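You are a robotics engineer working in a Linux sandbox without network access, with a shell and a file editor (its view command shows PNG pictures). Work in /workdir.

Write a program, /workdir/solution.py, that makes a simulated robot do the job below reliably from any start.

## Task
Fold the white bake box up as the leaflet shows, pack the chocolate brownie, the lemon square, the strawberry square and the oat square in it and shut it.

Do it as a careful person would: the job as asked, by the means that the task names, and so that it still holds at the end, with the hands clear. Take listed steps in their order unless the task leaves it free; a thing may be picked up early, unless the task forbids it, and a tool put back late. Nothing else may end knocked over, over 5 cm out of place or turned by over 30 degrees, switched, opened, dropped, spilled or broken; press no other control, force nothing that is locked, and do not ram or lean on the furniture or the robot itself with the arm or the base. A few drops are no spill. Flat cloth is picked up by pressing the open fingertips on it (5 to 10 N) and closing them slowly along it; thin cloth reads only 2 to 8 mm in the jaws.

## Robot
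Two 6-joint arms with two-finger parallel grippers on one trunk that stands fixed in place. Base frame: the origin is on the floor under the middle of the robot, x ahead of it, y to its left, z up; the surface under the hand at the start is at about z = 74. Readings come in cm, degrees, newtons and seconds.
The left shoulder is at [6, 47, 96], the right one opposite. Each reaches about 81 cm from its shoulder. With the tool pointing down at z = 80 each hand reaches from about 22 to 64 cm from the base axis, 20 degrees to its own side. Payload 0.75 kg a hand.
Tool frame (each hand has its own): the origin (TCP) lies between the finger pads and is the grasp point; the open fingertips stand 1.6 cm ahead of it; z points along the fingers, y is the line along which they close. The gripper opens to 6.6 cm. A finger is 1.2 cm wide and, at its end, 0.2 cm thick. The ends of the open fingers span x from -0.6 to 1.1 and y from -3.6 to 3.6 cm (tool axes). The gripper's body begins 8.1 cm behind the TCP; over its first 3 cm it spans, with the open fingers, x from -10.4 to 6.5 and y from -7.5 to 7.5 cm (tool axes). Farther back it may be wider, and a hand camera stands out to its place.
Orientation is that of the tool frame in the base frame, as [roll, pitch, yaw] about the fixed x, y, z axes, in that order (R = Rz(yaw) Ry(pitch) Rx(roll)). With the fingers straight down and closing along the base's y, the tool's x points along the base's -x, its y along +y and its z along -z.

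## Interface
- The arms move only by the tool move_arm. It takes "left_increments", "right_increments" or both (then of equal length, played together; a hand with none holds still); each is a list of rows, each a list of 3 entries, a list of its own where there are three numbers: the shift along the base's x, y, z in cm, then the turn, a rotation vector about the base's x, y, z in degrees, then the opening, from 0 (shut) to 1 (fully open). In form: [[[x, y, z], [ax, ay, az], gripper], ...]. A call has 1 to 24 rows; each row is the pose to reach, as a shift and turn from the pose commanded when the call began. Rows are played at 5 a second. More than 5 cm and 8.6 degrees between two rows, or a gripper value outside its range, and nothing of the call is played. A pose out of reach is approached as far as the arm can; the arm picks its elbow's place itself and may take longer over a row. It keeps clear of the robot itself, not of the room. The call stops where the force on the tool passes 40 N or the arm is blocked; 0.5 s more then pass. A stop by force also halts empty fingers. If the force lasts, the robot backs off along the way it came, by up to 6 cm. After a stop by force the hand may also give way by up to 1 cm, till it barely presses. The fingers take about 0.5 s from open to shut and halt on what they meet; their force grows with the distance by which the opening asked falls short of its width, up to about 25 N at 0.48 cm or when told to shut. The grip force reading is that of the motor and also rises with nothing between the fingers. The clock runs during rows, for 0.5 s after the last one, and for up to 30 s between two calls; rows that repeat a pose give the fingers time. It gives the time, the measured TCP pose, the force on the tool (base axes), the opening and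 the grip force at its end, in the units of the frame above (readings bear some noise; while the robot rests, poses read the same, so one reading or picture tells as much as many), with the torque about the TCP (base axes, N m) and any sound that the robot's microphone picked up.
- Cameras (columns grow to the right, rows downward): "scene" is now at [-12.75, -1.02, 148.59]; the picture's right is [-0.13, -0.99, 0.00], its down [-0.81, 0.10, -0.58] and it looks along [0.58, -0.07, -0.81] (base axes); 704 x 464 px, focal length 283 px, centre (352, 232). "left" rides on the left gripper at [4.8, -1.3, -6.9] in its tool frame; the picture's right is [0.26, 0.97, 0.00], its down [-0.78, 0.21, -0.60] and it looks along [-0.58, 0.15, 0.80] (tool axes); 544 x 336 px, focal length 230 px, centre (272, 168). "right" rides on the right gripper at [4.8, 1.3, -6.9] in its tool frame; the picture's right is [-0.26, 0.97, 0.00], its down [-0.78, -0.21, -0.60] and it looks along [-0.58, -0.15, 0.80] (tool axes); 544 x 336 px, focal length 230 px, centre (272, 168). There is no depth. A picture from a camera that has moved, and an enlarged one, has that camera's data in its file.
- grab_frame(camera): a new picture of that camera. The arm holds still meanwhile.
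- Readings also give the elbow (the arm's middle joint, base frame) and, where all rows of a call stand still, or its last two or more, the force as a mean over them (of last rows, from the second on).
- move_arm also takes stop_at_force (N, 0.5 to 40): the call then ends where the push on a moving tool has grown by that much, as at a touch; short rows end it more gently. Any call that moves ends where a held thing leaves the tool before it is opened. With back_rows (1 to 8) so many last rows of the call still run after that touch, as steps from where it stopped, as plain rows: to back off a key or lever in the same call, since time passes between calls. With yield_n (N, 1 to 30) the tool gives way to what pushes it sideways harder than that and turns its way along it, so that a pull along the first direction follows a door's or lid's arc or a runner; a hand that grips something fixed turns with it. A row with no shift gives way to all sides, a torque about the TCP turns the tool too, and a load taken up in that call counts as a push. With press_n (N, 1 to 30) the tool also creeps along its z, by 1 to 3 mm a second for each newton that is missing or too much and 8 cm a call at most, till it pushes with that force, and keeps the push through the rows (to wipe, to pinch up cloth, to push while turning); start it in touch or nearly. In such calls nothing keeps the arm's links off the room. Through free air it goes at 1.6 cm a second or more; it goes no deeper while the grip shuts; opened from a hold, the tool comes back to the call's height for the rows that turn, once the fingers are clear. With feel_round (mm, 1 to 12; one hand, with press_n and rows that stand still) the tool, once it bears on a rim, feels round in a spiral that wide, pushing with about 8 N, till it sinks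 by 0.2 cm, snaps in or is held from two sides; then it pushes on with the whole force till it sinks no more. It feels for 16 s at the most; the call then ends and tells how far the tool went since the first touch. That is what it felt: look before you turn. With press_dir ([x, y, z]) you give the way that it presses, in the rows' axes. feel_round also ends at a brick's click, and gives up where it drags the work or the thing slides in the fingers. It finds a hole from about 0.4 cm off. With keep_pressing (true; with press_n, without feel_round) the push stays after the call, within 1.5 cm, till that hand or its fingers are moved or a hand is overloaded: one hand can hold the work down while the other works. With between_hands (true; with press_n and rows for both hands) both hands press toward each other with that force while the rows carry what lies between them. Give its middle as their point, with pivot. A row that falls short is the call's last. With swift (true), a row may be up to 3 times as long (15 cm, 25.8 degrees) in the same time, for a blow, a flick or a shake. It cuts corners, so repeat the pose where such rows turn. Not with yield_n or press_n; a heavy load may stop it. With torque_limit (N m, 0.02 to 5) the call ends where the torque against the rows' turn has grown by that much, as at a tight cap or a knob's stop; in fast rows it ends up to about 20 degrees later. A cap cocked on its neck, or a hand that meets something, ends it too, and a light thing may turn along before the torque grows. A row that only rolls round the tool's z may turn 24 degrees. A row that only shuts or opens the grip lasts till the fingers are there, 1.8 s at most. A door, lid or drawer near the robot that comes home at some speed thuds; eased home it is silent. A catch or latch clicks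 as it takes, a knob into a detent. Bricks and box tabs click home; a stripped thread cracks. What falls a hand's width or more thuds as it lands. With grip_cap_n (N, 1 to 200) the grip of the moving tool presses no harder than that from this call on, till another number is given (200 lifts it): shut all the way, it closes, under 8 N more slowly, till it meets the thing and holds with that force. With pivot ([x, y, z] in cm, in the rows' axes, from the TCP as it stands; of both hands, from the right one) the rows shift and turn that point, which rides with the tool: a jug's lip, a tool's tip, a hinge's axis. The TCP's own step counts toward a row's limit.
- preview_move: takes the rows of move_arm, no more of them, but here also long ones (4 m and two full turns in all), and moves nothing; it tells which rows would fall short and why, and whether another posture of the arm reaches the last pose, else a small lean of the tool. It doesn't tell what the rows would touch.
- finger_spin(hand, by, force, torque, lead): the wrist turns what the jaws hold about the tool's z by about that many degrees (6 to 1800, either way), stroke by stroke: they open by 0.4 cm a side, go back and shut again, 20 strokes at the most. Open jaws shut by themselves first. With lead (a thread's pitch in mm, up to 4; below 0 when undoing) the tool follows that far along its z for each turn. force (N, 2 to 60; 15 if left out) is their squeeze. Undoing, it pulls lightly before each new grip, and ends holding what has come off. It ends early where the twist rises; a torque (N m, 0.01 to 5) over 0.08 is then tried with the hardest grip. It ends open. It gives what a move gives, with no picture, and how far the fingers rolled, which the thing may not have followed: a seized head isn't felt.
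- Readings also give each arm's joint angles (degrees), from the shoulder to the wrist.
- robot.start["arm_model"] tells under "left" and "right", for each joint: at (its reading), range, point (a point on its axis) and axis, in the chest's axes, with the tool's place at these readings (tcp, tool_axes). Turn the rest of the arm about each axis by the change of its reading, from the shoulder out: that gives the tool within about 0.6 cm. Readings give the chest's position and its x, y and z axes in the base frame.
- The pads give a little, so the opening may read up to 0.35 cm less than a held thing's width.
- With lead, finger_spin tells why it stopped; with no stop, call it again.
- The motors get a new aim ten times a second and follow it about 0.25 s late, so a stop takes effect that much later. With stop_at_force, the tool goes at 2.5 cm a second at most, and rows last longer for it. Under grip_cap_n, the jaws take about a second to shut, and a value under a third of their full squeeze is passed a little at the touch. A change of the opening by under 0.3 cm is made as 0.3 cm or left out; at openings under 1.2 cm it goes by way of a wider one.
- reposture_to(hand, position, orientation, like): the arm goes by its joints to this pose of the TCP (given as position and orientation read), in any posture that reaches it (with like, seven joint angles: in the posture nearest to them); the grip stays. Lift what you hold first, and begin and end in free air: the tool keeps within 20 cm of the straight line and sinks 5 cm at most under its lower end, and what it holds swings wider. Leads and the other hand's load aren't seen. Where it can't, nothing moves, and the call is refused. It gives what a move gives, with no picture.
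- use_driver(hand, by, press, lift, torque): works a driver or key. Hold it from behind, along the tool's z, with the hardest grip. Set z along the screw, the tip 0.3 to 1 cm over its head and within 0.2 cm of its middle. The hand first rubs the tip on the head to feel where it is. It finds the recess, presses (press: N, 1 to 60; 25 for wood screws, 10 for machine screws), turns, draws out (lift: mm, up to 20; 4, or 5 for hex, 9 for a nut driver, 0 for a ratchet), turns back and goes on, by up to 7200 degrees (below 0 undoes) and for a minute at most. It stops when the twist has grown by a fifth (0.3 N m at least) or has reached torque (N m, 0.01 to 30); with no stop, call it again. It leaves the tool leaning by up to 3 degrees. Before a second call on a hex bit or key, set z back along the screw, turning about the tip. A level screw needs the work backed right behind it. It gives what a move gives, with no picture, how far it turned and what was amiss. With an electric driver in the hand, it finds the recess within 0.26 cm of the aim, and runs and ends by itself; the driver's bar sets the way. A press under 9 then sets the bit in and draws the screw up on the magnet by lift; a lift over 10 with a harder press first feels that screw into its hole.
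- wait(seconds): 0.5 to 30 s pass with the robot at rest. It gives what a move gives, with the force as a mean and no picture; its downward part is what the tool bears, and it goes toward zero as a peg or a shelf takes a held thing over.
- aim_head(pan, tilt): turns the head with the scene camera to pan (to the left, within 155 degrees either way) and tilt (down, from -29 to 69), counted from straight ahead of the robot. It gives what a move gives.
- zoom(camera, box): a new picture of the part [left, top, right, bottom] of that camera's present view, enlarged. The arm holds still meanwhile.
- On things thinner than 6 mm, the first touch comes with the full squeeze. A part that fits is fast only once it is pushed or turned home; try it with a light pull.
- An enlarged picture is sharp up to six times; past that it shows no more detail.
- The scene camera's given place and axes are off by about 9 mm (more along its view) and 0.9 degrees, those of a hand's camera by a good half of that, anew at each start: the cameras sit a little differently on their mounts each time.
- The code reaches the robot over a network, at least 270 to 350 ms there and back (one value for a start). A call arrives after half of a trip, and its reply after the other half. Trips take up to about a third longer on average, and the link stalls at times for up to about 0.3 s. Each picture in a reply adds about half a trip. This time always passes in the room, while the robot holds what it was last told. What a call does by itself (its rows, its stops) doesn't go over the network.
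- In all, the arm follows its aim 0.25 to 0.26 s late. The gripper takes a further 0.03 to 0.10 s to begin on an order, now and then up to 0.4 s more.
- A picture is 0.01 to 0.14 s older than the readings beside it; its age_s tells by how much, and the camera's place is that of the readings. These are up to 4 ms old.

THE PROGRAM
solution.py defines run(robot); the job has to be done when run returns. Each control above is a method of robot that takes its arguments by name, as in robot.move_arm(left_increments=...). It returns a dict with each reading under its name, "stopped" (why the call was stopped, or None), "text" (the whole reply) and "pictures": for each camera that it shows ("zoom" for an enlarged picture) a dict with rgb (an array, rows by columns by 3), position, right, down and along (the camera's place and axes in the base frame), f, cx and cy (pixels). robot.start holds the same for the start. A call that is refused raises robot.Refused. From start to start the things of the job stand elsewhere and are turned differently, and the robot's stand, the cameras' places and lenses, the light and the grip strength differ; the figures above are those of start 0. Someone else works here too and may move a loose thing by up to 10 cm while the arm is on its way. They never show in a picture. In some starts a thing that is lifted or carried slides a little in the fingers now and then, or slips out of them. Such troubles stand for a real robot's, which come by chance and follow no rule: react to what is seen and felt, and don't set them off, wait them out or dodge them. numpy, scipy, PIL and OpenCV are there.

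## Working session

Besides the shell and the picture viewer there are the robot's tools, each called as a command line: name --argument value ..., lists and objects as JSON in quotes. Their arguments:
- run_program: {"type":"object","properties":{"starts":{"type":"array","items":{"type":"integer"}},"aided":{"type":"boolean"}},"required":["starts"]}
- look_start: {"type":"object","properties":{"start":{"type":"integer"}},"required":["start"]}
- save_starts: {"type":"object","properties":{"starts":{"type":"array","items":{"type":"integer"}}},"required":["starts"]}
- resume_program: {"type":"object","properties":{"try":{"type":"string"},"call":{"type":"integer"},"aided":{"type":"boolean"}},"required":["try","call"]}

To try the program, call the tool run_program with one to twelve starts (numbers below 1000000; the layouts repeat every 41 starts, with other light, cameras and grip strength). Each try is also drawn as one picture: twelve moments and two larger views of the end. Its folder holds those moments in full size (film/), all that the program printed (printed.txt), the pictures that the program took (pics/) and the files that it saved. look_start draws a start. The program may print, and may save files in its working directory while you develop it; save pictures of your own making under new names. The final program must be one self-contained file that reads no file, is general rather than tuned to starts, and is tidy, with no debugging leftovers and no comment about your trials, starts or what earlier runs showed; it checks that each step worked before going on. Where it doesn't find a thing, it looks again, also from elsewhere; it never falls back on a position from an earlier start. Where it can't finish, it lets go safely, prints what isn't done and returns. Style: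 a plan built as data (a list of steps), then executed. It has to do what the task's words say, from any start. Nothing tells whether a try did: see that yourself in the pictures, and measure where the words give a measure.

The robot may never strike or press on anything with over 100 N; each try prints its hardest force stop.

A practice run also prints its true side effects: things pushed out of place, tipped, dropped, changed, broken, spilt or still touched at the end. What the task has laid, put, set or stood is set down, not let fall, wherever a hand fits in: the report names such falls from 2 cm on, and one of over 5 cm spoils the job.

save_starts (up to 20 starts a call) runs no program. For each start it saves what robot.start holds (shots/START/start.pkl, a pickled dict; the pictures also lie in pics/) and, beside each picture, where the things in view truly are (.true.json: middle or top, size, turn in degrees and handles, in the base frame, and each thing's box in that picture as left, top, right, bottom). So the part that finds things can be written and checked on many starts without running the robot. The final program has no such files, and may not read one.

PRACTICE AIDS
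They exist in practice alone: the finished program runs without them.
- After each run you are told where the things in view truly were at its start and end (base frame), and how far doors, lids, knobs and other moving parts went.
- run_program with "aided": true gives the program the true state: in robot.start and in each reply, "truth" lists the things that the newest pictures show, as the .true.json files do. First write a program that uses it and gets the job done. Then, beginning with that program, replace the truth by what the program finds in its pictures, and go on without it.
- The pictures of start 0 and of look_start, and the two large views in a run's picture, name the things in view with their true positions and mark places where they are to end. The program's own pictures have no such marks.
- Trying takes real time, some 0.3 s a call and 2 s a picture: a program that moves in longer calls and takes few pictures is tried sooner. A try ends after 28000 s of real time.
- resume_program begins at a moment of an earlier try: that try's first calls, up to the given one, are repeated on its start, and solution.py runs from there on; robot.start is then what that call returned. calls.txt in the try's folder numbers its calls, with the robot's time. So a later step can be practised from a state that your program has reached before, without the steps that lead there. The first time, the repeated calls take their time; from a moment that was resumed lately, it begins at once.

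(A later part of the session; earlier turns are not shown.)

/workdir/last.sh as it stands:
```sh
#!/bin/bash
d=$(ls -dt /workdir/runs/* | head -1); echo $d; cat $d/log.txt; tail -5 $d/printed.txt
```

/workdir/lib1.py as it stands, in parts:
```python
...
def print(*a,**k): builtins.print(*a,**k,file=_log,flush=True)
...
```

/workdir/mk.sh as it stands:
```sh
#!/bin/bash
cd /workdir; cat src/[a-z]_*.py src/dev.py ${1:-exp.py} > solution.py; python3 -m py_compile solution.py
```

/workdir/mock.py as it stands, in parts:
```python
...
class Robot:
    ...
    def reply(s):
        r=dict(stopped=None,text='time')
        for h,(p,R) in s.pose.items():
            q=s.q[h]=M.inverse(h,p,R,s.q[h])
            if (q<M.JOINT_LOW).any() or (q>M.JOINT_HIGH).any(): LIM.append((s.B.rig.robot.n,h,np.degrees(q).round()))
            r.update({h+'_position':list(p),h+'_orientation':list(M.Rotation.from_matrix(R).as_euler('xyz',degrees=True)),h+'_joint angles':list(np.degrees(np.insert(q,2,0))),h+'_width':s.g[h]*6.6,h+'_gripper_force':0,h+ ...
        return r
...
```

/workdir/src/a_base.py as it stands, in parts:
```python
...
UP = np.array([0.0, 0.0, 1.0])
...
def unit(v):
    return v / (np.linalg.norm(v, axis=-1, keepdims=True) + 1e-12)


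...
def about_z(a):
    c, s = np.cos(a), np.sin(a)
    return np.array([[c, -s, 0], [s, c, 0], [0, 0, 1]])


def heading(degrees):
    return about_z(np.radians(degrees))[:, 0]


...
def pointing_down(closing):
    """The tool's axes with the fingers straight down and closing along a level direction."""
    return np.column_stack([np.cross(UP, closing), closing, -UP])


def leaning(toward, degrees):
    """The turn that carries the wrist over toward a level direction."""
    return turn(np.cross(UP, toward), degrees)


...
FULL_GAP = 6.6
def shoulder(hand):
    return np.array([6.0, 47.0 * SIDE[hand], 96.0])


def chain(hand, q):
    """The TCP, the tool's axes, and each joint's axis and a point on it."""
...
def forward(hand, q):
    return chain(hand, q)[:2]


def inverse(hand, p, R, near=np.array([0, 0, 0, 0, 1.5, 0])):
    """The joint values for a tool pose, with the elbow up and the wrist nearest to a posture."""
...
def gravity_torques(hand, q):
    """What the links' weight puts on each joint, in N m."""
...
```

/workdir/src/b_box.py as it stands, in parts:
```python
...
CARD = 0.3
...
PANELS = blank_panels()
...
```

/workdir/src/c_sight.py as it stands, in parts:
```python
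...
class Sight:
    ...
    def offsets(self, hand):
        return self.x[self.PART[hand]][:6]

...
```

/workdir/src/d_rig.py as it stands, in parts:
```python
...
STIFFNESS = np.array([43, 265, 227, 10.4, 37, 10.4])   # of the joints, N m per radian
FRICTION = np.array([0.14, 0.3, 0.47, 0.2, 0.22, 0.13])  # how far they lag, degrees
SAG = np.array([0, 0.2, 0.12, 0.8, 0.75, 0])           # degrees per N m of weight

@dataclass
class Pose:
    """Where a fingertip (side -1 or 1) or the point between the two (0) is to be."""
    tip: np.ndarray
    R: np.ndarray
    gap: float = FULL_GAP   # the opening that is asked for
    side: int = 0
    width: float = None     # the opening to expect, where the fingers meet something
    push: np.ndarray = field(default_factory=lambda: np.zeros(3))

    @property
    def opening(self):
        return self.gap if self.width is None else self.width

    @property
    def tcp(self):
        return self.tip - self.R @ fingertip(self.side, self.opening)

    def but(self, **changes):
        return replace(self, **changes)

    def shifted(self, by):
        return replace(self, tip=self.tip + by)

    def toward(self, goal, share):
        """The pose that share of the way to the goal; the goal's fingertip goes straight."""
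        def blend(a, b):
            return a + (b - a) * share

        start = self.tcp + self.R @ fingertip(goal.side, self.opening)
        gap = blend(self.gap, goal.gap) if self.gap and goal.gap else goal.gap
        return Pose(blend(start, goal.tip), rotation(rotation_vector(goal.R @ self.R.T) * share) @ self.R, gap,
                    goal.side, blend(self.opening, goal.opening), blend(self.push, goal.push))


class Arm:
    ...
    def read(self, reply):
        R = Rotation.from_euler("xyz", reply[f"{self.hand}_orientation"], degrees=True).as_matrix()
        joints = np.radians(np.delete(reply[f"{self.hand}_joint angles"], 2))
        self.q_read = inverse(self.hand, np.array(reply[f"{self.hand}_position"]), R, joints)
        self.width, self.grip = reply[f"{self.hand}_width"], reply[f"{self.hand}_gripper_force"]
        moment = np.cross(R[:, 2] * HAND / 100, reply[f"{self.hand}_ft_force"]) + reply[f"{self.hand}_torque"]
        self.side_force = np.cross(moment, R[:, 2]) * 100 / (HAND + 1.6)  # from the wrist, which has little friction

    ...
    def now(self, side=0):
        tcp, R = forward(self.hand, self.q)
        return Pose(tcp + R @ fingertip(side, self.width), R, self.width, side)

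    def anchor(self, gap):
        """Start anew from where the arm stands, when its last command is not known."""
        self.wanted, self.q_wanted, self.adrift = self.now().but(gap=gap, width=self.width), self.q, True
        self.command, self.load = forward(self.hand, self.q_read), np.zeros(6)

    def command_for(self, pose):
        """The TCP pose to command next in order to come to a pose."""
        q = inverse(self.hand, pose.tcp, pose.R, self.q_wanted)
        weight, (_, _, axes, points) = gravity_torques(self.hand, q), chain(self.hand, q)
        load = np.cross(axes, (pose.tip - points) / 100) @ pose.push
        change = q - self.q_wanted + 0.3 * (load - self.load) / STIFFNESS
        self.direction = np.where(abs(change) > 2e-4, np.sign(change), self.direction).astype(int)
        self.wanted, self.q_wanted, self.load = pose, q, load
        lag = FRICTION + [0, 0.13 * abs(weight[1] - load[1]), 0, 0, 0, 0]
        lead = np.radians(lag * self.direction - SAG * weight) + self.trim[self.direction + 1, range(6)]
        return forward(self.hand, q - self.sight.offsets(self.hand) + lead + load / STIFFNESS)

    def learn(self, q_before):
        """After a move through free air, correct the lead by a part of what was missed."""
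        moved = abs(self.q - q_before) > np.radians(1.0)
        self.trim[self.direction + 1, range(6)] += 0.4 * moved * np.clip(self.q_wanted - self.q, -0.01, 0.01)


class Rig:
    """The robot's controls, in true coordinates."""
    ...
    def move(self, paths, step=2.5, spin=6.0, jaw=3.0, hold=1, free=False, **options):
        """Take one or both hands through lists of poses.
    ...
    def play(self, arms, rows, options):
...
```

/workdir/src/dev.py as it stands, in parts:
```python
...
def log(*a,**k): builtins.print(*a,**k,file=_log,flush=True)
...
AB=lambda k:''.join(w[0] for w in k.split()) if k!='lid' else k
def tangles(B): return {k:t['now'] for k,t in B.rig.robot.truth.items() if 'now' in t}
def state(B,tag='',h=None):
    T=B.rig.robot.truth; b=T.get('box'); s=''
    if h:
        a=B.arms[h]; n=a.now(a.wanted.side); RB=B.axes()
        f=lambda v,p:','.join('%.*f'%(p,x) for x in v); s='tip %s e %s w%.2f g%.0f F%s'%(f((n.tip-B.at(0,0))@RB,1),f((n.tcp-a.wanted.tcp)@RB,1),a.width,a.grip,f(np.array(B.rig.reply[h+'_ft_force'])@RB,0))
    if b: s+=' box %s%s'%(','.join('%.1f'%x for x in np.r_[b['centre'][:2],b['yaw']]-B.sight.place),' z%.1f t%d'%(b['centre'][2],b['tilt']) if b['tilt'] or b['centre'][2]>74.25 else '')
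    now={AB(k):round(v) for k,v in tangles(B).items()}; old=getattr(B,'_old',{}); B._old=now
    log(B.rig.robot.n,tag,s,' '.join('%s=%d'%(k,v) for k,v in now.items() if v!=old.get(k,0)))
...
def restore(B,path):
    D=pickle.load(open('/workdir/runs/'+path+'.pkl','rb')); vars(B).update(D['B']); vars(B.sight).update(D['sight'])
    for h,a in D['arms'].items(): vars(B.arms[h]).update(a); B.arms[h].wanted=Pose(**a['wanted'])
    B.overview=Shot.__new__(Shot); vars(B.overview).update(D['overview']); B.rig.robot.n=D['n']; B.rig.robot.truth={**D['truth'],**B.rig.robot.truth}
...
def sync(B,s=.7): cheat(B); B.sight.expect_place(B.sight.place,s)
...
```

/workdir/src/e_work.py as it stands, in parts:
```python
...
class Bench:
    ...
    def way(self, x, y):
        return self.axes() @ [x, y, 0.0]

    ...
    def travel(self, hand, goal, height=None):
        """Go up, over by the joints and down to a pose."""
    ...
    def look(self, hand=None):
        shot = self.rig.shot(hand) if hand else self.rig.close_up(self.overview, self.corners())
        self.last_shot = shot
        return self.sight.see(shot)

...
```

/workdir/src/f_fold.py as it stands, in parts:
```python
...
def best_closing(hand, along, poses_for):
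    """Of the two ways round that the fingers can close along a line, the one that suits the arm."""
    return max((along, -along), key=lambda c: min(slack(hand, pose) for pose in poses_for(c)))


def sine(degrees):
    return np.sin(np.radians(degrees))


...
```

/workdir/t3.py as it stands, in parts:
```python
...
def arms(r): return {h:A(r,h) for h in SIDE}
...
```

```bash
cd /workdir; ./last.sh | cut -c1-250 | head -40
```

```text
/workdir/runs/035_start8
68 rs (5, 18) d0.99 
   a0.0 roll-3.0 ov0.24 w6.51 g0 x0.00 z0.40 F-10,17 s-7.9 
   a0.0 roll-2.8 ov0.23 w5.18 g10 x0.79 z0.33 F5,13 s1.8 
   a1.1 roll3.3 ov-0.18 w3.74 g1 x0.66 z0.36 F-1,15 s-1.2
69 up  box 0.2,0.1,1.0 rs=1
77 lf (5, 18) d1.76 
   a0.1 roll-2.4 ov0.28 w6.61 g0 x0.00 z0.31 F-8,17 s-10.8 
   a0.2 roll-2.7 ov0.27 w5.84 g10 x0.13 z0.32 F-1,16 s-4.3 
   a8.8 roll3.4 ov0.26 w5.77 g6 x0.13 z0.33 F3,14 s0.4 
   a0.0 roll9.5 ov-0.68 w3.60 g0 x0.47 z0.39 F-3,6 s-2.2
78 up  box 0.4,0.4,0.3 
86 rlw (5, 18) d1.83 
   a0.0 roll-2.7 ov0.24 w6.47 g0 x0.00 z0.37 F-11,16 s-8.5 
   a0.4 roll-2.5 ov0.23 w5.28 g10 x0.58 z0.33 F3,15 s-0.7 
   a8.5 roll3.6 ov0.20 w5.25 g6 x0.39 z0.37 F9,13 s7.6 
   a0.0 roll9.8 ov-0.95 w4.97 g0 x0.13 z0.41 F8,12 s7.8 
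   a0.1 roll14.4 ov-0.74 w2.66 g0 x0.39 z0.39 F-3,16 s-0.5
87 up  box 0.2,0.1,0.2 
```

```bash
cd /workdir; cat > /tmp/a.py <<'EOF'
import pickle
exec(open('/workdir/src/a_base.py').read())
np.set_printoptions(precision=2,suppress=True,linewidth=170)
for q,t,d,qw,tip,load in pickle.load(open('runs/035_start8/rec.pkl','rb')):
    print('tau',t[:5],'load',load[:5],'dir',d[:5],'err',np.degrees(q-qw)[:5],'g',gravity_torques('left',q)[1:3])
EOF
python3 /tmp/a.py; sed -n 61,70p runs/035_start8/calls.txt
```

```text
tau [-1.44  7.39  1.38 -0.46 -1.64] load [ 0.    8.83  3.91 -0.21 -0.85] dir [-1  1 -1  1  1] err [ 0.14 -0.56  0.68 -0.87 -1.17] g [8.31 2.98]
tau [-0.72  7.78  4.88 -0.5   0.57] load [ 0.    8.87  3.96 -0.19 -0.79] dir [-1 -1  1  1 -1] err [ 0.15 -0.23  0.14 -0.84 -1.17] g [8.32 2.98]
tau [ 0.23  7.51  3.39  0.03 -0.26] load [ 0.    8.87  4.24 -0.04 -0.26] dir [ 1 -1  1 -1 -1] err [-0.07 -0.37  0.72 -0.05 -0.67] g [7.92 2.9 ]
tau [-2.69  6.01  1.16 -1.36 -1.31] load [ 0.    7.19  3.3  -0.54 -0.41] dir [-1  1 -1  1  1] err [ 0.67 -0.29  0.2  -2.34 -0.36] g [6.53 2.32]
tau [-0.85  7.31  4.59 -0.83  0.37] load [ 0.    7.19  3.31 -0.5  -0.38] dir [ 1 -1  1  1 -1] err [ 0.6  -0.24  0.15 -1.89 -0.51] g [6.51 2.31]
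tau [ 0.28  6.56  4.75 -0.01  0.86] load [ 0.    7.22  3.46 -0.2  -0.12] dir [ 1 -1  1 -1 -1] err [ 0.08 -0.01 -0.07 -0.49 -0.07] g [6.4  2.31]
tau [-1.35  2.83  1.87 -0.33  0.45] load [ 0.    7.22  3.54  0.11 -0.04] dir [ 1 -1  1 -1 -1] err [ 0.56 -0.13  0.63  0.6  -0.44] g [6.26 2.26]
tau [ 1.01  5.91  0.03  0.28 -1.81] load [ 0.    8.06  3.53  0.05 -0.83] dir [ 1  1 -1 -1  1] err [-0.14 -0.63  0.96  0.23 -1.15] g [7.63 2.72]
tau [ 0.05  7.28  3.97 -0.09 -0.17] load [ 0.    8.08  3.56  0.04 -0.77] dir [-1 -1  1 -1 -1] err [-0.06 -0.3   0.34  0.27 -1.06] g [7.61 2.72]
tau [-0.39  7.47  6.31 -0.32  1.61] load [ 0.    8.08  3.83 -0.01 -0.27] dir [-1 -1  1  1 -1] err [ 0.1   0.12 -0.45 -0.04 -0.24] g [7.31 2.67]
tau [-0.45  6.93  5.86 -0.34  1.62] load [ 0.    8.08  4.07 -0.05  0.2 ] dir [-1 -1  1  1 -1] err [ 0.12  0.02 -0.18 -0.33  0.38] g [6.97 2.6 ]
tau [-0.21  6.29  2.23 -0.14 -0.2 ] load [ 0.    8.07  4.24 -0.09  0.59] dir [-1 -1  1  1 -1] err [-0.11 -0.02  0.61 -0.28  1.05] g [6.66 2.49]
61 170.5 s move_arm
62 172.1 s move_arm
63 172.5 s grab_frame
64 176.5 s move_arm
65 177.7 s move_arm
66 179.0 s move_arm
67 181.4 s move_arm
68 183.2 s move_arm
69 186.7 s move_arm
70 191.9 s move_arm
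```

```bash
cd /workdir; cat >> src/dev.py <<'EOF'
JR=[]
_play=Rig.play
def _p(s,arms,rows,o):
    try: _play(s,arms,rows,o)
    finally:
        for a in arms:
            tcp,R,ax,pt=chain(a.hand,a.q_read); r=s.reply; h=a.hand
            JR.append(dict(n=s.robot.n,h=h,q=a.q_read,qc=inverse(h,*a.command,a.q_read),t=-(np.cross(ax,(tcp-pt)/100)@r[h+'_ft_force']+ax@r[h+'_torque']),d=a.direction,push=a.wanted.push,g=gravity_torques(h,a.q),trim=a.trim.copy()))
        pickle.dump(JR,open('jr.pkl','wb'))
Rig.play=_p
EOF
python3 - <<'EOF'
s=open('/workdir/src/d_rig.py').read()
old=s[s.index("        q = inverse(self.hand, pose.tcp, pose.R, self.q_wanted)"):s.index("    def learn")]
new='''        q = inverse(self.hand, pose.tcp, pose.R, self.q_wanted)
        self.direction = np.where(abs(q - self.q_wanted) > 2e-4, np.sign(q - self.q_wanted), self.direction).astype(int)
        self.wanted, self.q_wanted = pose, q
        weight, (_, _, axes, points) = gravity_torques(self.hand, q), chain(self.hand, q)
        lag = FRICTION + [0, 0.13 * abs(weight[1]), 0, 0, 0, 0]
        unloaded = max(0.0, 1 - np.linalg.norm(pose.push) / 12)
        lead = unloaded * (np.radians(lag * self.direction) + self.trim[self.direction + 1, range(6)])
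        lead -= np.radians(SAG * weight)
        levers = np.cross(axes, (pose.tip - points) / 100)
        lead += (levers @ pose.push + LIGHT * (levers @ pose.give)) / STIFFNESS
        return forward(self.hand, q - self.sight.offsets(self.hand) + lead)

'''
s=s.replace(old,new).replace("        self.command, self.load = forward(self.hand, self.q_read), np.zeros(6)\n","        self.command = forward(self.hand, self.q_read)\n")
s=s.replace("\n\n@dataclass\nclass Pose","LIGHT = np.array([1, 0, 0, 1, 1, 1])                   # the joints that have little friction\n\n\n@dataclass\nclass Pose")
s=s.replace("    push: np.ndarray = field(default_factory=lambda: np.zeros(3))\n","    push: np.ndarray = field(default_factory=lambda: np.zeros(3))\n    give: np.ndarray = field(default_factory=lambda: np.zeros(3))   # a further push of the light joints alone\n")
s=s.replace("blend(self.push, goal.push))","blend(self.push, goal.push), blend(self.give, goal.give))")
open('/workdir/src/d_rig.py','w').write(s)
EOF
cat > exp.py <<'EOF'
def trial(B,h,name,lean1,cap,rolls,press=30,inset=None,ff=9):
    arm=B.arms[h]; length=PANELS[name].length; P=PANELS[name]; inset=inset or (1.3 if length>4.5 else 1.9)
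    def geo(): return B.at(*P.crease[:2],CARD),B.way(*P.out[:2])
    middle,out=geo()
    def pose(c,a): return Pose(middle-out*inset+UP*(.2*sine(max(a,0))),leaning(-out,a)@pointing_down(c),FULL_GAP,-int(np.sign(c@out)))
    c=best_closing(h,out,lambda c:[pose(c,a) for a in(0,15,30,42)])
    B.travel(h,pose(c,0).shifted(UP*7))
    sync(B,.5); ok=B.look(h); middle,out=geo(); c=out*np.sign(c@out); st=pose(c,lean1)
    B.move(h,st.shifted(UP*1.5),st.shifted(UP*.1),st.but(push=-press*UP),step=.9,hold=2)
    give=np.zeros(3); miss=np.zeros(3); w=6; radial=unit((middle-shoulder(h))*[1,1,0])
    def excess():
        z=arm.now().R[:,2]; e=arm.side_force-.7*press*(UP-z*z[2]); return e
    def zs():
        n=arm.now(-st.side); z=n.tip[2]-74; a=tangles(B).get(name,0); F=np.array(B.rig.reply[h+'_ft_force']); i=arm.now(st.side).tip
        return '\n   a%.1f roll%.1f ov%.2f w%.2f g%.0f x%.2f z%.2f F%.0f,%.0f e%.1f'%(a,np.degrees(np.arcsin(n.R[:,2]@out)),.3+length*sine(a)-z,arm.width,arm.grip,(i-st.tip-miss)@out,i[2]-74,F@out,F[2],excess()@out)
    m=[zs()]
    for k in range(2):
        got=np.degrees(np.arcsin(arm.now().R[:,2]@out)); miss=(arm.now(st.side).tip-st.tip)*[1,1,0]
        if got>-2.4 or abs(excess()@out)>3:
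            lean1-=max(got+2.7,-.5); give=give+excess(); B.move(h,pose(c,lean1).but(push=-press*UP,give=give),hold=1); m+=[zs()]
    miss=(arm.now(st.side).tip-st.tip)*[1,1,0]; w=length+inset-miss@out
    at=lambda a,w:pose(c,a).but(push=-press*UP,gap=0,width=w,give=give)
    m+=['d%.2f'%(w-length)]
    with suppress(Trouble):
        B.move(h,at(lean1,w),jaw=.3,hold=4,grip_cap_n=cap); m+=[zs()]; w=arm.width; give=give+ff*radial*(radial@out)
        for a in rolls:
            give=give+.8*excess()
            B.move(h,at(a,w-.35*(a/42)**2),spin=5,hold=0); m+=[zs()]
            if arm.width<w-1.0: break
    log(B.rig.robot.n,AB(name),(cap,press),' '.join(m))
    n=arm.now(st.side); B.move(h,n.but(gap=0,width=arm.width,push=-6*UP),n.but(gap=min(6.6,arm.width+.6)).shifted(UP*.5),n.but(gap=6.6).shifted(UP*3),pose(c,0).shifted(UP*7),jaw=.5)
    state(B,'up')
def main(B):
    restore(B,'017_start8/cal'); h='left'
    for n in('right side','lid flap','right lid wing'): trial(B,h,n,-3.0,9,(3,9,15,22,30,38),30)
EOF
./mk.sh; python3 mock.py 8 2>&1 | tail -3
```

```text
mock ok; limit rows 0 [] []
```

resume_program --try "017_start8" --call 60 --aided true

```text
start 8: the program ran to its end; ended at 180 s after 6 calls; force stops 1, the hardest at 40 N; side effects: bake box is still touched; picture: runs/036_start8/film.png
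truly, at the start (base frame, cm): white bake box middle [40.4, 20.9, 74.1], turned -14.0 degrees; chocolate brownie middle [62.3, -30.2, 76.2], turned 37.0 degrees; white bake box inside top [40.4, 21.1, 74.3], turned -14.0 degrees; lemon square middle [57.0, -23.9, 76.2], turned 30.0 degrees; strawberry square middle [53.0, -16.6, 76.2], turned 36.0 degrees; oat square middle [47.8, -10.3, 76.2], turned 32.0 degrees; white bake box front wall middle [37.8, 10.1, 74.1], turned to -0.0 degrees (shut 90.0, open 0.0); white bake box wall top middle [37.1, 7.4, 74.1], turned to -0.0 degrees (shut 90.0, open 0.0); white bake box left front ear middle [27.4, 12.5, 74.1], turned to -0.0 degrees (shut 90.0, open 0.0); white bake box inner wall middle [36.5, 4.7, 74.1], turned to 0.0 degrees (shut 90.0, open 0.0); white bake box left side middle [30.1, 23.4, 74.1], turned to 0.0 degrees (shut 90.0, open 0.0); white bake box right front ear middle [48.1, 7.5, 74.1], turned to -0.0 degrees (shut 90.0, open 0.0); slate board middle [55.0, -20.2, 74.6], turned 34.0 degrees; white bake box right side middle [50.7, 18.4, 74.1], turned to 0.0 degrees (shut 90.0, open 0.0); white bake box back wall middle [43.0, 31.7, 74.1], turned to -0.0 degrees (shut 90.0, open 0.0); white bake box left back ear middle [32.7, 34.2, 74.1], turned to 0.0 degrees (shut 90.0, open 0.0)
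truly, at the end (base frame, cm): white bake box middle [42.8, 24.8, 74.1], turned -12.0 degrees; chocolate brownie middle [62.3, -30.2, 76.2], turned 37.0 degrees; white bake box inside top [42.8, 25.0, 74.3], turned -12.0 degrees; lemon square middle [57.0, -23.9, 76.2], turned 30.0 degrees; strawberry square middle [53.0, -16.6, 76.2], turned 36.0 degrees; oat square middle [47.8, -10.3, 76.2], turned 32.0 degrees; white bake box right side middle [53.2, 22.7, 74.2], turned to 0.1 degrees (shut 90.0, open 0.0); white bake box right back ear middle [55.4, 33.5, 74.2], turned to 0.1 degrees (shut 90.0, open 0.0); white bake box right front ear middle [50.8, 11.7, 74.2], turned to 0.1 degrees (shut 90.0, open 0.0); white bake box back wall middle [45.0, 35.7, 74.1], turned to 0.0 degrees (shut 90.0, open 0.0); white bake box front wall middle [40.5, 14.0, 74.2], turned to 0.1 degrees (shut 90.0, open 0.0); white bake box wall top middle [39.9, 11.2, 74.2], turned to -0.0 degrees (shut 90.0, open 0.0); box leaflet middle [72.0, 30.2, 87.3], turned -98.0 degrees; white bake box inner wall middle [39.3, 8.5, 74.2], turned to -0.0 degrees (shut 90.0, open 0.0); white bake box left side middle [32.4, 27.0, 74.2], turned to 0.0 degrees (shut 90.0, open 0.0); white bake box right lid wing middle [56.7, 44.5, 74.2], turned to 0.1 degrees (shut 90.0, open 0.0)
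truly, parts that move: white bake box front wall turns from 90 (shut) to 0 (open) degrees: -0 at the start, -0 to 0.1 on the way, 0.1 at the end; white bake box wall top turns from 90 (shut) to 0 (open) degrees: -0 at the start, -0 to -0 on the way, -0 at the end; white bake box left front ear turns from 90 (shut) to 0 (open) degrees: -0 at the start, -0 to -0 on the way, 0 at the end; white bake box inner wall turns from 90 (shut) to 0 (open) degrees: 0 at the start, 0 to 0 on the way, -0 at the end; white bake box left side turns from 90 (shut) to 0 (open) degrees: 0 at the start, 0 to 0 on the way, 0 at the end; white bake box right front ear turns from 90 (shut) to 0 (open) degrees: -0 at the start, -0 to 0.1 on the way, 0.1 at the end; white bake box right side turns from 90 (shut) to 0 (open) degrees: 0 at the start, 0 to 0.1 on the way, 0.1 at the end; white bake box back wall turns from 90 (shut) to 0 (open) degrees: -0 at the start, -0 to -0 on the way, 0 at the end
```

```bash
cd /workdir; ./last.sh | cut -c1-250 | head -40; cat > /tmp/a.py <<'EOF'
import pickle,glob,numpy as np
np.set_printoptions(precision=2,suppress=True,linewidth=170)
J=pickle.load(open(sorted(glob.glob('/workdir/runs/*/jr.pkl'))[-1],'rb'))
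for j in range(6):
    A=np.array([[r['qc'][j]-r['q'][j],r['g'][j],1] for r in J]); b=np.array([r['t'][j] for r in J]); x=np.linalg.lstsq(A,b,rcond=None)[0]; print(j,x,(A@x-b).std().round(2),b.std().round(2))
print(np.degrees(J[-1]['trim']))
EOF
python3 /tmp/a.py
```

```text
/workdir/runs/036_start8
  !! 66 stops so far: 1, the hardest at 40 N stopped in row 4 (left hand): the force on the tool passed its limit at 40 N (the readings are from after the stop); the commanded pose is now the measured one
Traceback (most recent call last): | File "solution.py", line 987, in run | File "solution.py", line 1036, in main | File "solution.py", line 1021, in trial | File "solution.py", line 742, in move | File "solution.py", line 658, in move | File "solut
66 crash  box 2.9,4.0,2.1 
0 [182.43   0.     0.35] 0.84 2.71
1 [216.24   6.8  -52.34] 1.61 5.95
2 [131.48 -24.78  78.65] 1.16 3.42
3 [62.02  9.16  0.11] 0.11 1.1
4 [ -6.32 -36.88  -1.23] 0.13 0.63
5 [17.16  0.    0.09] 0.07 0.14
[[-0.09 -0.17 -0.01  0.24  0.01  0.02]
 [ 0.    0.    0.    0.    0.    0.  ]
 [ 0.07  0.06 -0.33 -0.14 -0.05 -0.19]]
```

```bash
cd /workdir; cat > /tmp/a.py <<'EOF'
import pickle,glob,numpy as np
np.set_printoptions(precision=2,suppress=True,linewidth=170)
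K=np.array([43, 265, 227, 10.4, 37, 10.4])
J=pickle.load(open(sorted(glob.glob('/workdir/runs/*/jr.pkl'))[-1],'rb'))
for r in J: print(r['n'],'dq',np.degrees(r['qc']-r['q']),'Kdq+g',K*(r['qc']-r['q'])+r['g'],'t',r['t'])
EOF
python3 /tmp/a.py; cat old/fitf2.py | head -30; ls runs/00[3-9]* | head -40
```

```text
61 dq [ 0.16 -0.44 -0.21 -0.05 -0.57 -0.38] Kdq+g [ 0.12  5.79  2.37 -0.01 -0.37 -0.07] t [-0.32 -0.22 -1.29 -0.14 -0.97 -0.01]
62 dq [ 0.23 -0.28 -0.77  0.04 -0.39 -0.25] Kdq+g [ 0.18  6.69  0.1   0.01 -0.26 -0.05] t [ 0.75 -0.3  -1.41  0.3  -1.09  0.01]
64 dq [-0.22  2.1   0.39 -0.76 -0.56 -0.18] Kdq+g [-0.17 17.95  4.51 -0.14 -0.38 -0.03] t [-0.38 14.19  7.33 -0.7  -0.41 -0.09]
65 dq [ 2.03  2.54 -0.46  2.32  0.51 -1.17] Kdq+g [ 1.52 20.02  1.15  0.41  0.3  -0.21] t [ 6.93 11.25  4.8   2.49 -0.16 -0.25]
66 dq [ 0.  0. -0.  0.  0.  0.] Kdq+g [ 0.    8.27  2.97  0.09 -0.05 -0.  ] t [1.76 3.95 3.07 0.92 0.66 0.18]
import pickle,glob,sys,numpy as np
from kin import *
np.set_printoptions(precision=2,suppress=True,linewidth=160)
def grav(h,q):
    p,R,ax,pts=fk(h,q,True); S,E,W=pts[1],pts[2],pts[3]
    ms=[(.79,S+.7*(E-S),2),(.32,E+.35*(W-E),3),(.41,E+.83*(W-E),4),(.115,W+.23*(p-W),5),(.6,W+.65*(p-W),6)]
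    return np.array([sum(ax[j]@np.cross((c-pts[j])/100,[0,0,-9.81*m]) for m,c,n in ms if j<n) for j in range(6)])
for f in sorted(glob.glob(sys.argv[1]+'/fric.pkl')):
    L=pickle.load(open(f,'rb')); print(f)
    for h in('left','right'):
        l=[x for i,x in enumerate([x for x in L if x[0]==h]) if i%3]
        e=np.degrees([x[2]-x[3] for x in l]); d=np.degrees([x[3]-x[1] for x in l]); g=np.array([grav(h,x[3]) for x in l])
        tau=[]
        for _,qb,qc,qm,F,T in l:
            p,R,ax,pts=fk(h,qm,True); tau.append(np.cross(ax,(p-pts)/100)@F+ax@T)
        tau=np.array(tau)
        for j in range(6):
            k=abs(d[:,j])>.3; s=np.sign(d[k,j])
            A=np.c_[s,s*abs(g[k,j]),g[k,j],np.ones(k.sum())]; c=np.linalg.lstsq(A,e[k,j],rcond=None)[0]
            A2=np.c_[np.radians(e[:,j]),g[:,j],np.ones(len(e))]; c2=np.linalg.lstsq(A2,tau[:,j],rcond=None)[0]
            print(h,j,'e~[s,s|g|,g,1]',c,'rms %.2f'%(A@c-e[k,j]).std(),'| tau~[e,g,1]',c2,'rms %.2f'%(A2@c2-tau[:,j]).std(),'g',g[:,j].min().round(1),g[:,j].max().round(1))
        if h=='left':
            for i in range(len(e)): print(g[i,1:3],d[i,1:3],e[i,1:3],tau[i,1:3])
runs/003_start1:
calls.txt
film
film.png
pics
printed.txt
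solution.py

runs/004_start15:
calls.txt
film
film.png
pics
printed.txt
solution.py

runs/005_start1:
calls.txt
film
film.png
fric.pkl
pics
printed.txt
solution.py

runs/005_start15:
calls.txt
film
film.png
fric.pkl
pics
printed.txt
solution.py

runs/005_start8:
calls.txt
film
film.png
fric.pkl
pics
```

```bash
cd /workdir; cat > exp.py <<'EOF'
def main(B):
    restore(B,'017_start8/cal'); h='left'; arm=B.arms[h]; rng=np.random.default_rng(0)
    for tip,R in(((33,-4,74),pointing_down(heading(40))),((45,62,74),leaning(heading(200),25)@pointing_down(heading(100)))):
        P=Pose(np.array(tip,float),R,0.0); B.travel(h,P.shifted(UP*3)); B.move(h,P,step=1,hold=3)
        q0=inverse(h,*arm.command,arm.q_read); _,_,ax,pt=chain(h,q0); q0=q0+np.cross(ax,(P.tip-pt)/100)@(-UP*20)/np.array([200,265,227,60,80,20])
        def go(q):
            B.rig.play([arm],[[(*forward(h,q),0)]]*3,{})
        go(q0)
        for j,a in((0,.6),(3,1.2),(4,1.0),(2,.6),(1,.5)):
            for s in(1,-1,.5):
                q=q0.copy(); q[j]+=np.radians(a*s); go(q)
            go(q0)
        B.move(h,P.shifted(UP*5))
EOF
./mk.sh; python3 mock.py 8 2>&1 | tail -3
```

```text
mock ok; limit rows 0 [] []
```

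resume_program --try "017_start8" --call 60

```text
start 8: the program ran to its end; ended at 250 s after 50 calls; force stops 0; side effects: none; picture: runs/037_start8/film.png
truly, at the start (base frame, cm): white bake box middle [40.4, 20.9, 74.1], turned -14.0 degrees; chocolate brownie middle [62.3, -30.2, 76.2], turned 37.0 degrees; white bake box inside top [40.4, 21.1, 74.3], turned -14.0 degrees; lemon square middle [57.0, -23.9, 76.2], turned 30.0 degrees; strawberry square middle [53.0, -16.6, 76.2], turned 36.0 degrees; oat square middle [47.8, -10.3, 76.2], turned 32.0 degrees; white bake box front wall middle [37.8, 10.1, 74.1], turned to -0.0 degrees (shut 90.0, open 0.0); white bake box wall top middle [37.1, 7.4, 74.1], turned to -0.0 degrees (shut 90.0, open 0.0); white bake box left front ear middle [27.4, 12.5, 74.1], turned to -0.0 degrees (shut 90.0, open 0.0); white bake box inner wall middle [36.5, 4.7, 74.1], turned to 0.0 degrees (shut 90.0, open 0.0); white bake box left side middle [30.1, 23.4, 74.1], turned to 0.0 degrees (shut 90.0, open 0.0); white bake box right front ear middle [48.1, 7.5, 74.1], turned to -0.0 degrees (shut 90.0, open 0.0); slate board middle [55.0, -20.2, 74.6], turned 34.0 degrees; white bake box right side middle [50.7, 18.4, 74.1], turned to 0.0 degrees (shut 90.0, open 0.0); white bake box back wall middle [43.0, 31.7, 74.1], turned to -0.0 degrees (shut 90.0, open 0.0); white bake box left back ear middle [32.7, 34.2, 74.1], turned to 0.0 degrees (shut 90.0, open 0.0)
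truly, at the end (base frame, cm): white bake box middle [40.4, 20.9, 74.1], turned -14.0 degrees; chocolate brownie middle [62.3, -30.2, 76.2], turned 37.0 degrees; white bake box inside top [40.4, 21.1, 74.3], turned -14.0 degrees; lemon square middle [57.0, -23.9, 76.2], turned 30.0 degrees; strawberry square middle [53.0, -16.6, 76.2], turned 36.0 degrees; oat square middle [47.8, -10.3, 76.2], turned 32.0 degrees; white bake box lid flap middle [47.9, 51.9, 74.1], turned to 0.0 degrees (shut 90.0, open 0.0); white bake box left lid wing middle [36.3, 44.6, 74.1], turned to 0.0 degrees (shut 90.0, open 0.0); white bake box lid middle [45.5, 42.0, 74.1], turned to 0.0 degrees (shut 90.0, open 0.0); white bake box right lid wing middle [54.9, 40.1, 74.1], turned to 0.0 degrees (shut 90.0, open 0.0); white bake box back wall middle [43.0, 31.7, 74.1], turned to -0.0 degrees (shut 90.0, open 0.0); white bake box left back ear middle [32.7, 34.2, 74.1], turned to 0.0 degrees (shut 90.0, open 0.0); white bake box right back ear middle [53.3, 29.2, 74.1], turned to 0.0 degrees (shut 90.0, open 0.0); cutlery cup middle [47.7, -78.0, 79.0], turned -90.0 degrees; box leaflet middle [72.0, 30.2, 87.3], turned -98.0 degrees; white bake box left side middle [30.1, 23.4, 74.1], turned to 0.0 degrees (shut 90.0, open 0.0)
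truly, parts that move: white bake box front wall turns from 90 (shut) to 0 (open) degrees: -0 at the start, -0 to -0 on the way, -0 at the end; white bake box wall top turns from 90 (shut) to 0 (open) degrees: -0 at the start, -0 to -0 on the way, -0 at the end; white bake box left front ear turns from 90 (shut) to 0 (open) degrees: -0 at the start, -0 to -0 on the way, -0 at the end; white bake box inner wall turns from 90 (shut) to 0 (open) degrees: 0 at the start, 0 to 0 on the way, 0 at the end; white bake box left side turns from 90 (shut) to 0 (open) degrees: 0 at the start, 0 to 0 on the way, 0 at the end; white bake box right front ear turns from 90 (shut) to 0 (open) degrees: -0 at the start, -0 to -0 on the way, -0 at the end; white bake box right side turns from 90 (shut) to 0 (open) degrees: 0 at the start, 0 to 0 on the way, 0 at the end; white bake box back wall turns from 90 (shut) to 0 (open) degrees: -0 at the start, -0 to -0 on the way, -0 at the end
```

```bash
cd /workdir; ./last.sh | cut -c1-250 | head -10; cat > /tmp/a.py <<'EOF'
import pickle,glob,numpy as np
np.set_printoptions(precision=2,suppress=True,linewidth=170)
J=pickle.load(open(sorted(glob.glob('/workdir/runs/*/jr.pkl'))[-1],'rb'))
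for r in J[:27]: print(r['n'],'dq',np.degrees(r['qc']-r['q'])[:5],'q',np.degrees(r['q']-J[3]['q'])[:5],'t',r['t'][:5])
print(J[3]['g'],J[-3]['g'])
for j in range(6):
    A=np.array([[r['qc'][j]-r['q'][j],r['g'][j],1] for r in J]); b=np.array([r['t'][j] for r in J]); x=np.linalg.lstsq(A,b,rcond=None)[0]; print(j,x,(A@x-b).std().round(2),b.std().round(2))
EOF
python3 /tmp/a.py
```

```text
/workdir/runs/037_start8
61 dq [-0.01 -0.81  0.01  0.17 -0.27] q [-17.45 -18.5   12.95  -0.09   5.35] t [-0.45 -0.57 -1.51 -0.11 -1.05]
62 dq [ 0.01 -0.24 -0.62  0.11  0.13] q [ 0.06 -2.7  -0.32 -0.02  3.11] t [ 0.28  0.71 -0.08  0.05 -0.5 ]
63 dq [-0.06 -0.22 -0.55  0.17 -0.07] q [ 0.05  0.05 -0.18 -0.08  0.25] t [-0.21  1.97  0.2  -0.03 -0.85]
64 dq [-0.01  2.32  0.71 -0.11  0.14] q [0. 0. 0. 0. 0.] t [ 0.33 16.41  9.3  -0.1   1.27]
65 dq [0.51 2.32 0.71 0.1  0.09] q [ 0.08 -0.   -0.   -0.21  0.05] t [ 0.78 11.29  4.76  0.11 -0.71]
66 dq [-0.59  2.72 -0.1  -0.14  0.86] q [-0.01 -0.4   0.8   0.03 -0.72] t [-0.87 15.75  9.45 -0.46  1.66]
67 dq [ 0.26  2.71 -0.07 -0.03  0.82] q [ 0.03 -0.39  0.78 -0.08 -0.68] t [ 0.4  14.5   7.68 -0.17  0.57]
68 dq [-0.04  2.71 -0.07 -0.03  0.82] q [ 0.03 -0.39  0.78 -0.08 -0.68] t [-0.32 12.13  5.46 -0.36 -0.5 ]
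69 dq [0.16 2.64 0.09 0.6  0.68] q [-0.17 -0.32  0.62  0.49 -0.53] t [ 0.56 13.43  6.75  0.12  0.19]
70 dq [-0.27  2.64  0.07 -0.58  0.7 ] q [ 0.26 -0.32  0.64 -0.73 -0.56] t [-1.17 14.61  7.81 -0.7   0.67]
71 dq [-0.06  2.47  0.44  0.62  0.34] q [ 0.06 -0.14  0.27 -0.13 -0.2 ] t [ 0.36 11.71  5.3   0.02 -0.36]
72 dq [-0.04  2.24  0.89 -0.03 -0.08] q [ 0.03  0.08 -0.19 -0.08  0.23] t [-0.41 10.48  4.42 -0.29 -0.67]
73 dq [-0.04  2.21  0.95 -0.03  0.89] q [ 0.03  0.11 -0.24 -0.08  0.26] t [-0.11 14.75  9.31 -0.2   2.24]
74 dq [-0.03  2.19  0.98 -0.03 -1.12] q [ 0.02  0.13 -0.27 -0.08  0.26] t [-0.12 13.57  4.89 -0.21 -1.84]
75 dq [-0.03  2.19  0.98 -0.03  0.38] q [ 0.02  0.13 -0.27 -0.08  0.26] t [ 0.11 16.08  9.69 -0.2   1.89]
76 dq [-0.04  2.24  0.89 -0.03 -0.08] q [ 0.03  0.08 -0.19 -0.08  0.23] t [ 0.28 11.32  5.19 -0.09 -0.3 ]
77 dq [-0.06  2.49  0.98  0.02  0.37] q [ 0.05 -0.17  0.33 -0.13 -0.23] t [-0.72 12.18  6.16 -0.36  0.32]
78 dq [-0.05  1.78  1.22 -0.   -0.86] q [ 0.04  0.54 -1.11 -0.1   1.01] t [ 0.48 16.06  7.64 -0.04 -0.36]
79 dq [-0.03  2.05  1.57 -0.06 -0.36] q [ 0.02  0.27 -0.56 -0.05  0.51] t [ 0.22 16.83  9.48 -0.1   1.26]
80 dq [-0.03  2.1   1.18 -0.06 -0.33] q [ 0.02  0.22 -0.47 -0.05  0.47] t [-0.71 11.74  5.08 -0.3  -0.64]
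81 dq [-0.03  2.65  1.07 -0.03 -0.16] q [ 0.02  0.18 -0.36 -0.08  0.31] t [-0.15 18.04  9.67 -0.34  0.81]
82 dq [-0.03  2.08  0.2  -0.06  0.59] q [ 0.02 -0.26  0.51 -0.05 -0.44] t [-0.34 14.39  8.62 -0.36  1.51]
83 dq [-0.03  2.83  0.2  -0.06  0.59] q [ 0.02 -0.26  0.51 -0.05 -0.44] t [ 0.07 13.22  5.97 -0.15 -0.51]
84 dq [-0.05  2.35  0.68 -0.    0.12] q [ 0.04 -0.03  0.03 -0.1   0.02] t [-0.27 11.36  4.55 -0.22 -0.99]
85 dq [-0.12 -2.78 -1.2   0.05  0.44] q [ 0.11 -4.95 -1.25  0.03  5.44] t [-0.29 -1.48 -0.78 -0.09  0.  ]
86 dq [-0.46 -2.56  0.53  0.46 -0.68] q [-68.25 -34.95  64.76   2.36 -50.78] t [ 0.07  0.01  1.16 -0.03  0.51]
87 dq [-0.04 -0.33  0.1  -3.05 -0.1 ] q [-83.62 -40.62  79.62   6.82 -64.23] t [-0.26  0.87  0.83  0.01  0.23]
[ 0.    9.02  3.27  0.   -0.   -0.  ] [ 0.    5.65  2.   -0.01  0.34 -0.  ]
0 [92.84  0.    0.16] 0.42 0.54
1 [180.52   0.56   0.9 ] 2.02 4.83
2 [215.89   0.78   1.39] 2.22 2.97
3 [  0.64 -36.7   -0.13] 0.12 0.17
4 [82.09  3.51 -0.13] 0.73 1.36
5 [0.52 0.   0.01] 0.05 0.06
```

```bash
cd /workdir; cat > /tmp/a.py <<'EOF'
import pickle,glob
exec(open('/workdir/src/a_base.py').read())
np.set_printoptions(precision=2,suppress=True,linewidth=170)
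J=pickle.load(open(sorted(glob.glob('/workdir/runs/*/jr.pkl'))[-1],'rb'))
for r in J[:8]+J[10:16]+J[26:]:
    tcp,R,ax,pt=chain('left',r['q']); M=np.c_[np.cross(ax,(tcp-pt)/100),ax]; w=np.linalg.solve(M,-r['t']); A=about_z(-r['q'][0])
    print(r['n'],'dq',np.degrees(r['qc']-r['q'])[:5],'F',w[:3]@A,'T',w[3:]@A)
EOF
python3 /tmp/a.py
```

```text
61 dq [-0.01 -0.81  0.01  0.17 -0.27] F [-5.82 -0.71 -0.3 ] T [ 0.01 -0.11 -0.01]
62 dq [ 0.01 -0.24 -0.62  0.11  0.13] F [-2.13  0.49  2.  ] T [-0.03  0.09  0.01]
63 dq [-0.06 -0.22 -0.55  0.17 -0.07] F [-3.9  -0.24  4.9 ] T [ 0.04  0.09 -0.03]
64 dq [-0.01  2.32  0.71 -0.11  0.14] F [ 6.33  0.5  26.1 ] T [ 0.04  0.15 -0.02]
65 dq [0.51 2.32 0.71 0.1  0.09] F [-5.01  1.28 20.8 ] T [ 0.05 -0.16  0.08]
66 dq [-0.59  2.72 -0.1  -0.14  0.86] F [ 9.11 -1.5  24.3 ] T [ 0.03  0.33 -0.07]
67 dq [ 0.26  2.71 -0.07 -0.03  0.82] F [ 2.66  0.47 24.1 ] T [-0.03  0.13  0.1 ]
68 dq [-0.04  2.71 -0.07 -0.03  0.82] F [-2.93 -0.55 21.9 ] T [-0.08  0.07  0.03]
71 dq [-0.06  2.47  0.44  0.62  0.34] F [-3.15  0.71 20.9 ] T [ 0.04 -0.14 -0.03]
72 dq [-0.04  2.24  0.89 -0.03 -0.08] F [-4.59 -0.66 19.3 ] T [-0.01 -0.14  0.02]
73 dq [-0.04  2.21  0.95 -0.03  0.89] F [10.01 -0.28 21.5 ] T [ 0.04 -0.13 -0.03]
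74 dq [-0.03  2.19  0.98 -0.03 -1.12] F [-9.85 -0.04 26.7 ] T [-0.01  0.02 -0.01]
75 dq [-0.03  2.19  0.98 -0.03  0.38] F [ 9.04  0.03 24.4 ] T [0.02 0.05 0.01]
76 dq [-0.04  2.24  0.89 -0.03 -0.08] F [-2.71  0.47 20.1 ] T [-0.01 -0.13  0.03]
87 dq [-0.04 -0.33  0.1  -3.05 -0.1 ] F [ 1.07 -0.55  1.9 ] T [ 0.01  0.11 -0.03]
88 dq [-0.49  0.32 -0.36  0.45 -0.66] F [-9.72 -0.81 12.5 ] T [-0.01  0.34 -0.01]
89 dq [-0.19  2.01  0.61  0.55  0.87] F [-0.34 -0.29 24.3 ] T [ 0.01  0.07 -0.06]
90 dq [ 0.49  2.05  0.64 -4.33  0.77] F [ 0.96  4.69 25.9 ] T [ 0.14  0.2  -0.06]
91 dq [-0.61  2.    0.74 -5.46  0.7 ] F [ 0.17 -2.45 24.  ] T [-0.05  0.07 -0.07]
92 dq [ 0.25  2.01  0.73 -2.87  0.73] F [-2.31  2.26 25.8 ] T [ 0.07  0.11 -0.04]
93 dq [-0.02  2.    0.75 -3.36  0.71] F [-1.8  1.4 25.9] T [ 0.03  0.07 -0.01]
94 dq [ 0.03  1.98  0.75 -0.59  0.71] F [-2.81  1.06 25.9 ] T [ 0.08 -0.01 -0.09]
95 dq [-0.17  1.95  0.68 -1.88  0.89] F [-1.02  0.42 27.1 ] T [-0.03  0.08  0.08]
96 dq [-0.06  1.95  0.68 -1.49  0.85] F [-0.4  0.6 25.2] T [ 0.05 -0.04 -0.06]
97 dq [-0.14  1.97  0.74 -1.73  0.75] F [ 0.2  1.  25.5] T [-0.01  0.2  -0.03]
98 dq [0.11 1.95 0.75 0.18 1.58] F [ 5.85  2.33 22.6 ] T [ 0.1  -0.22 -0.03]
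99 dq [-0.51  2.    0.6   7.46  0.23] F [-3.42  0.09 27.4 ] T [-0.02  0.25  0.04]
100 dq [ 0.09  1.92  0.79 -2.66  1.07] F [ 3.94  1.39 24.3 ] T [ 0.11 -0.15 -0.11]
101 dq [-0.04  1.96  0.81 -3.31  0.49] F [ 2.35  0.97 22.8 ] T [-0.05  0.09 -0.  ]
102 dq [-0.18  1.98  1.19  1.45  1.04] F [ 5.94  1.56 26.3 ] T [-0.    0.1  -0.02]
103 dq [-0.    1.95  0.25 -2.33  0.36] F [-2.2 -0.6 20.1] T [ 0.02 -0.09 -0.02]
104 dq [-0.08  1.99  0.99 -2.75  0.8 ] F [ 3.45  1.28 24.7 ] T [ 0.01  0.16 -0.03]
105 dq [ 0.02  2.01  0.71 -0.83  0.67] F [ 0.75  0.23 23.6 ] T [ 0.09 -0.1  -0.  ]
106 dq [-0.08  2.51  0.69 -2.56  0.78] F [ 0.02  0.32 24.7 ] T [-0.04  0.14  0.01]
107 dq [-0.05  1.55  0.7  -1.14  0.64] F [ 5.78  0.64 19.1 ] T [-0.05  0.04 -0.01]
108 dq [ 0.03  2.27  0.63 -5.44  0.82] F [ 2.88 -0.11 21.6 ] T [ 0.04 -0.09 -0.04]
109 dq [-0.07  2.04  0.65 -2.9   0.79] F [ 2.75  0.38 22.5 ] T [-0.04  0.04 -0.04]
110 dq [-0.05 -2.22 -0.47 -0.1  -0.03] F [-0.68 -0.59 -2.9 ] T [ 0.03 -0.09 -0.03]
```

```bash
cd /workdir; cat > exp.py <<'EOF'
def main(B):
    restore(B,'017_start8/cal'); h='left'; arm=B.arms[h]; rng=np.random.default_rng(0)
    for tip,R in(((24,14,74),pointing_down(heading(40))),):
        P=Pose(np.array(tip,float)+[0,-12,0],R,0.0); B.travel(h,P.shifted(UP*3)); B.move(h,P,step=1,hold=3)
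        q0=inverse(h,*arm.command,arm.q_read); _,_,ax,pt=chain(h,q0); q0=q0+np.cross(ax,(P.tip-pt)/100)@(-UP*24)/STIFFNESS
        def go(q,n=5):
            B.rig.play([arm],[[(*forward(h,q),0)]]*n,{})
        go(q0)
        for j,a in((0,1.2),(3,3),(4,1.5)):
            for s in(1,2,3,1,-1,-2,-3,-1):
                q=q0.copy(); q[j]+=np.radians(a*s); go(q)
            go(q0)
        B.move(h,P.shifted(UP*5))
EOF
./mk.sh; python3 mock.py 8 2>&1 | tail -3; sed -i 's/for r in J\[:8\]+J\[10:16\]+J\[26:\]:/for r in J[3:]:/; s/,.F.,w\[:3\]@A,.T.,w\[3:\]@A)/,"F",w[:3]@A,"tip",(tcp+R[:,2]*1.6)@about_z(-J[3]["q"][0]))/' /tmp/a.py
```

```text
mock ok; limit rows 0 [] []
```

resume_program --try "017_start8" --call 60

```text
start 8: the program ran to its end; ended at 178 s after 5 calls; force stops 0; side effects: none; picture: runs/038_start8/film.png
truly, at the start (base frame, cm): white bake box middle [40.4, 20.9, 74.1], turned -14.0 degrees; chocolate brownie middle [62.3, -30.2, 76.2], turned 37.0 degrees; white bake box inside top [40.4, 21.1, 74.3], turned -14.0 degrees; lemon square middle [57.0, -23.9, 76.2], turned 30.0 degrees; strawberry square middle [53.0, -16.6, 76.2], turned 36.0 degrees; oat square middle [47.8, -10.3, 76.2], turned 32.0 degrees; white bake box front wall middle [37.8, 10.1, 74.1], turned to -0.0 degrees (shut 90.0, open 0.0); white bake box wall top middle [37.1, 7.4, 74.1], turned to -0.0 degrees (shut 90.0, open 0.0); white bake box left front ear middle [27.4, 12.5, 74.1], turned to -0.0 degrees (shut 90.0, open 0.0); white bake box inner wall middle [36.5, 4.7, 74.1], turned to 0.0 degrees (shut 90.0, open 0.0); white bake box left side middle [30.1, 23.4, 74.1], turned to 0.0 degrees (shut 90.0, open 0.0); white bake box right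 front ear middle [48.1, 7.5, 74.1], turned to -0.0 degrees (shut 90.0, open 0.0); slate board middle [55.0, -20.2, 74.6], turned 34.0 degrees; white bake box right side middle [50.7, 18.4, 74.1], turned to 0.0 degrees (shut 90.0, open 0.0); white bake box back wall middle [43.0, 31.7, 74.1], turned to -0.0 degrees (shut 90.0, open 0.0); white bake box left back ear middle [32.7, 34.2, 74.1], turned to 0.0 degrees (shut 90.0, open 0.0)
truly, at the end (base frame, cm): white bake box middle [40.4, 20.9, 74.1], turned -14.0 degrees; chocolate brownie middle [62.3, -30.2, 76.2], turned 37.0 degrees; white bake box inside top [40.4, 21.1, 74.3], turned -14.0 degrees; lemon square middle [57.0, -23.9, 76.2], turned 30.0 degrees; strawberry square middle [53.0, -16.6, 76.2], turned 36.0 degrees; oat square middle [47.8, -10.3, 76.2], turned 32.0 degrees; white bake box left front ear middle [27.4, 12.5, 74.1], turned to -0.0 degrees (shut 90.0, open 0.0); white bake box inner wall middle [36.5, 4.7, 74.1], turned to 0.0 degrees (shut 90.0, open 0.0); white bake box wall top middle [37.1, 7.4, 74.1], turned to -0.0 degrees (shut 90.0, open 0.0); white bake box front wall middle [37.8, 10.1, 74.1], turned to -0.0 degrees (shut 90.0, open 0.0); white bake box left side middle [30.1, 23.4, 74.1], turned to 0.0 degrees (shut 90.0, open 0.0); white bake box right front ear middle [48.1, 7.5, 74.1], turned to -0.0 degrees (shut 90.0, open 0.0); white bake box right side middle [50.7, 18.4, 74.1], turned to 0.0 degrees (shut 90.0, open 0.0); white bake box left back ear middle [32.7, 34.2, 74.1], turned to 0.0 degrees (shut 90.0, open 0.0); white bake box back wall middle [43.0, 31.7, 74.1], turned to -0.0 degrees (shut 90.0, open 0.0); slate board middle [55.0, -20.2, 74.6], turned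 34.0 degrees
truly, parts that move: white bake box front wall turns from 90 (shut) to 0 (open) degrees: -0 at the start, -0 to -0 on the way, -0 at the end; white bake box wall top turns from 90 (shut) to 0 (open) degrees: -0 at the start, -0 to -0 on the way, -0 at the end; white bake box left front ear turns from 90 (shut) to 0 (open) degrees: -0 at the start, -0 to -0 on the way, -0 at the end; white bake box inner wall turns from 90 (shut) to 0 (open) degrees: 0 at the start, 0 to 0 on the way, 0 at the end; white bake box left side turns from 90 (shut) to 0 (open) degrees: 0 at the start, 0 to 0 on the way, 0 at the end; white bake box right front ear turns from 90 (shut) to 0 (open) degrees: -0 at the start, -0 to -0 on the way, -0 at the end; white bake box right side turns from 90 (shut) to 0 (open) degrees: 0 at the start, 0 to 0 on the way, 0 at the end; white bake box back wall turns from 90 (shut) to 0 (open) degrees: -0 at the start, -0 to -0 on the way, -0 at the end
```

```bash
cd /workdir; ./last.sh | cut -c1-250 | head -10; python3 /tmp/a.py
```

```text
/workdir/runs/038_start8
  !! 65 left hand out of reach, approached as far as the arm can: row 1 (row 1: the arm would meet the robot's body; short by 0.9 cm and 1.0 degrees)
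Traceback (most recent call last): | File "solution.py", line 987, in run | File "solution.py", line 1012, in main | File "solution.py", line 1008, in go | File "solution.py", line 995, in _p | File "solution.py", line 684, in play | <run_path>.Troub
65 crash  box 0.6,-0.0,-0.3 
64 dq [-0.01  2.16  1.04 -0.37 -0.26] F [ 1.84 -0.78 29.2 ] tip [ 8.18 23.1  73.83]
65 dq [0. 0. 0. 0. 0.] F [ 1.92 -0.59 27.9 ] tip [ 8.18 23.1  73.83]
```

```bash
cd /workdir; sed -i 's/(((24,14,74),/(((32,12,74),/' exp.py; ./mk.sh
```

```text
(no output)
```

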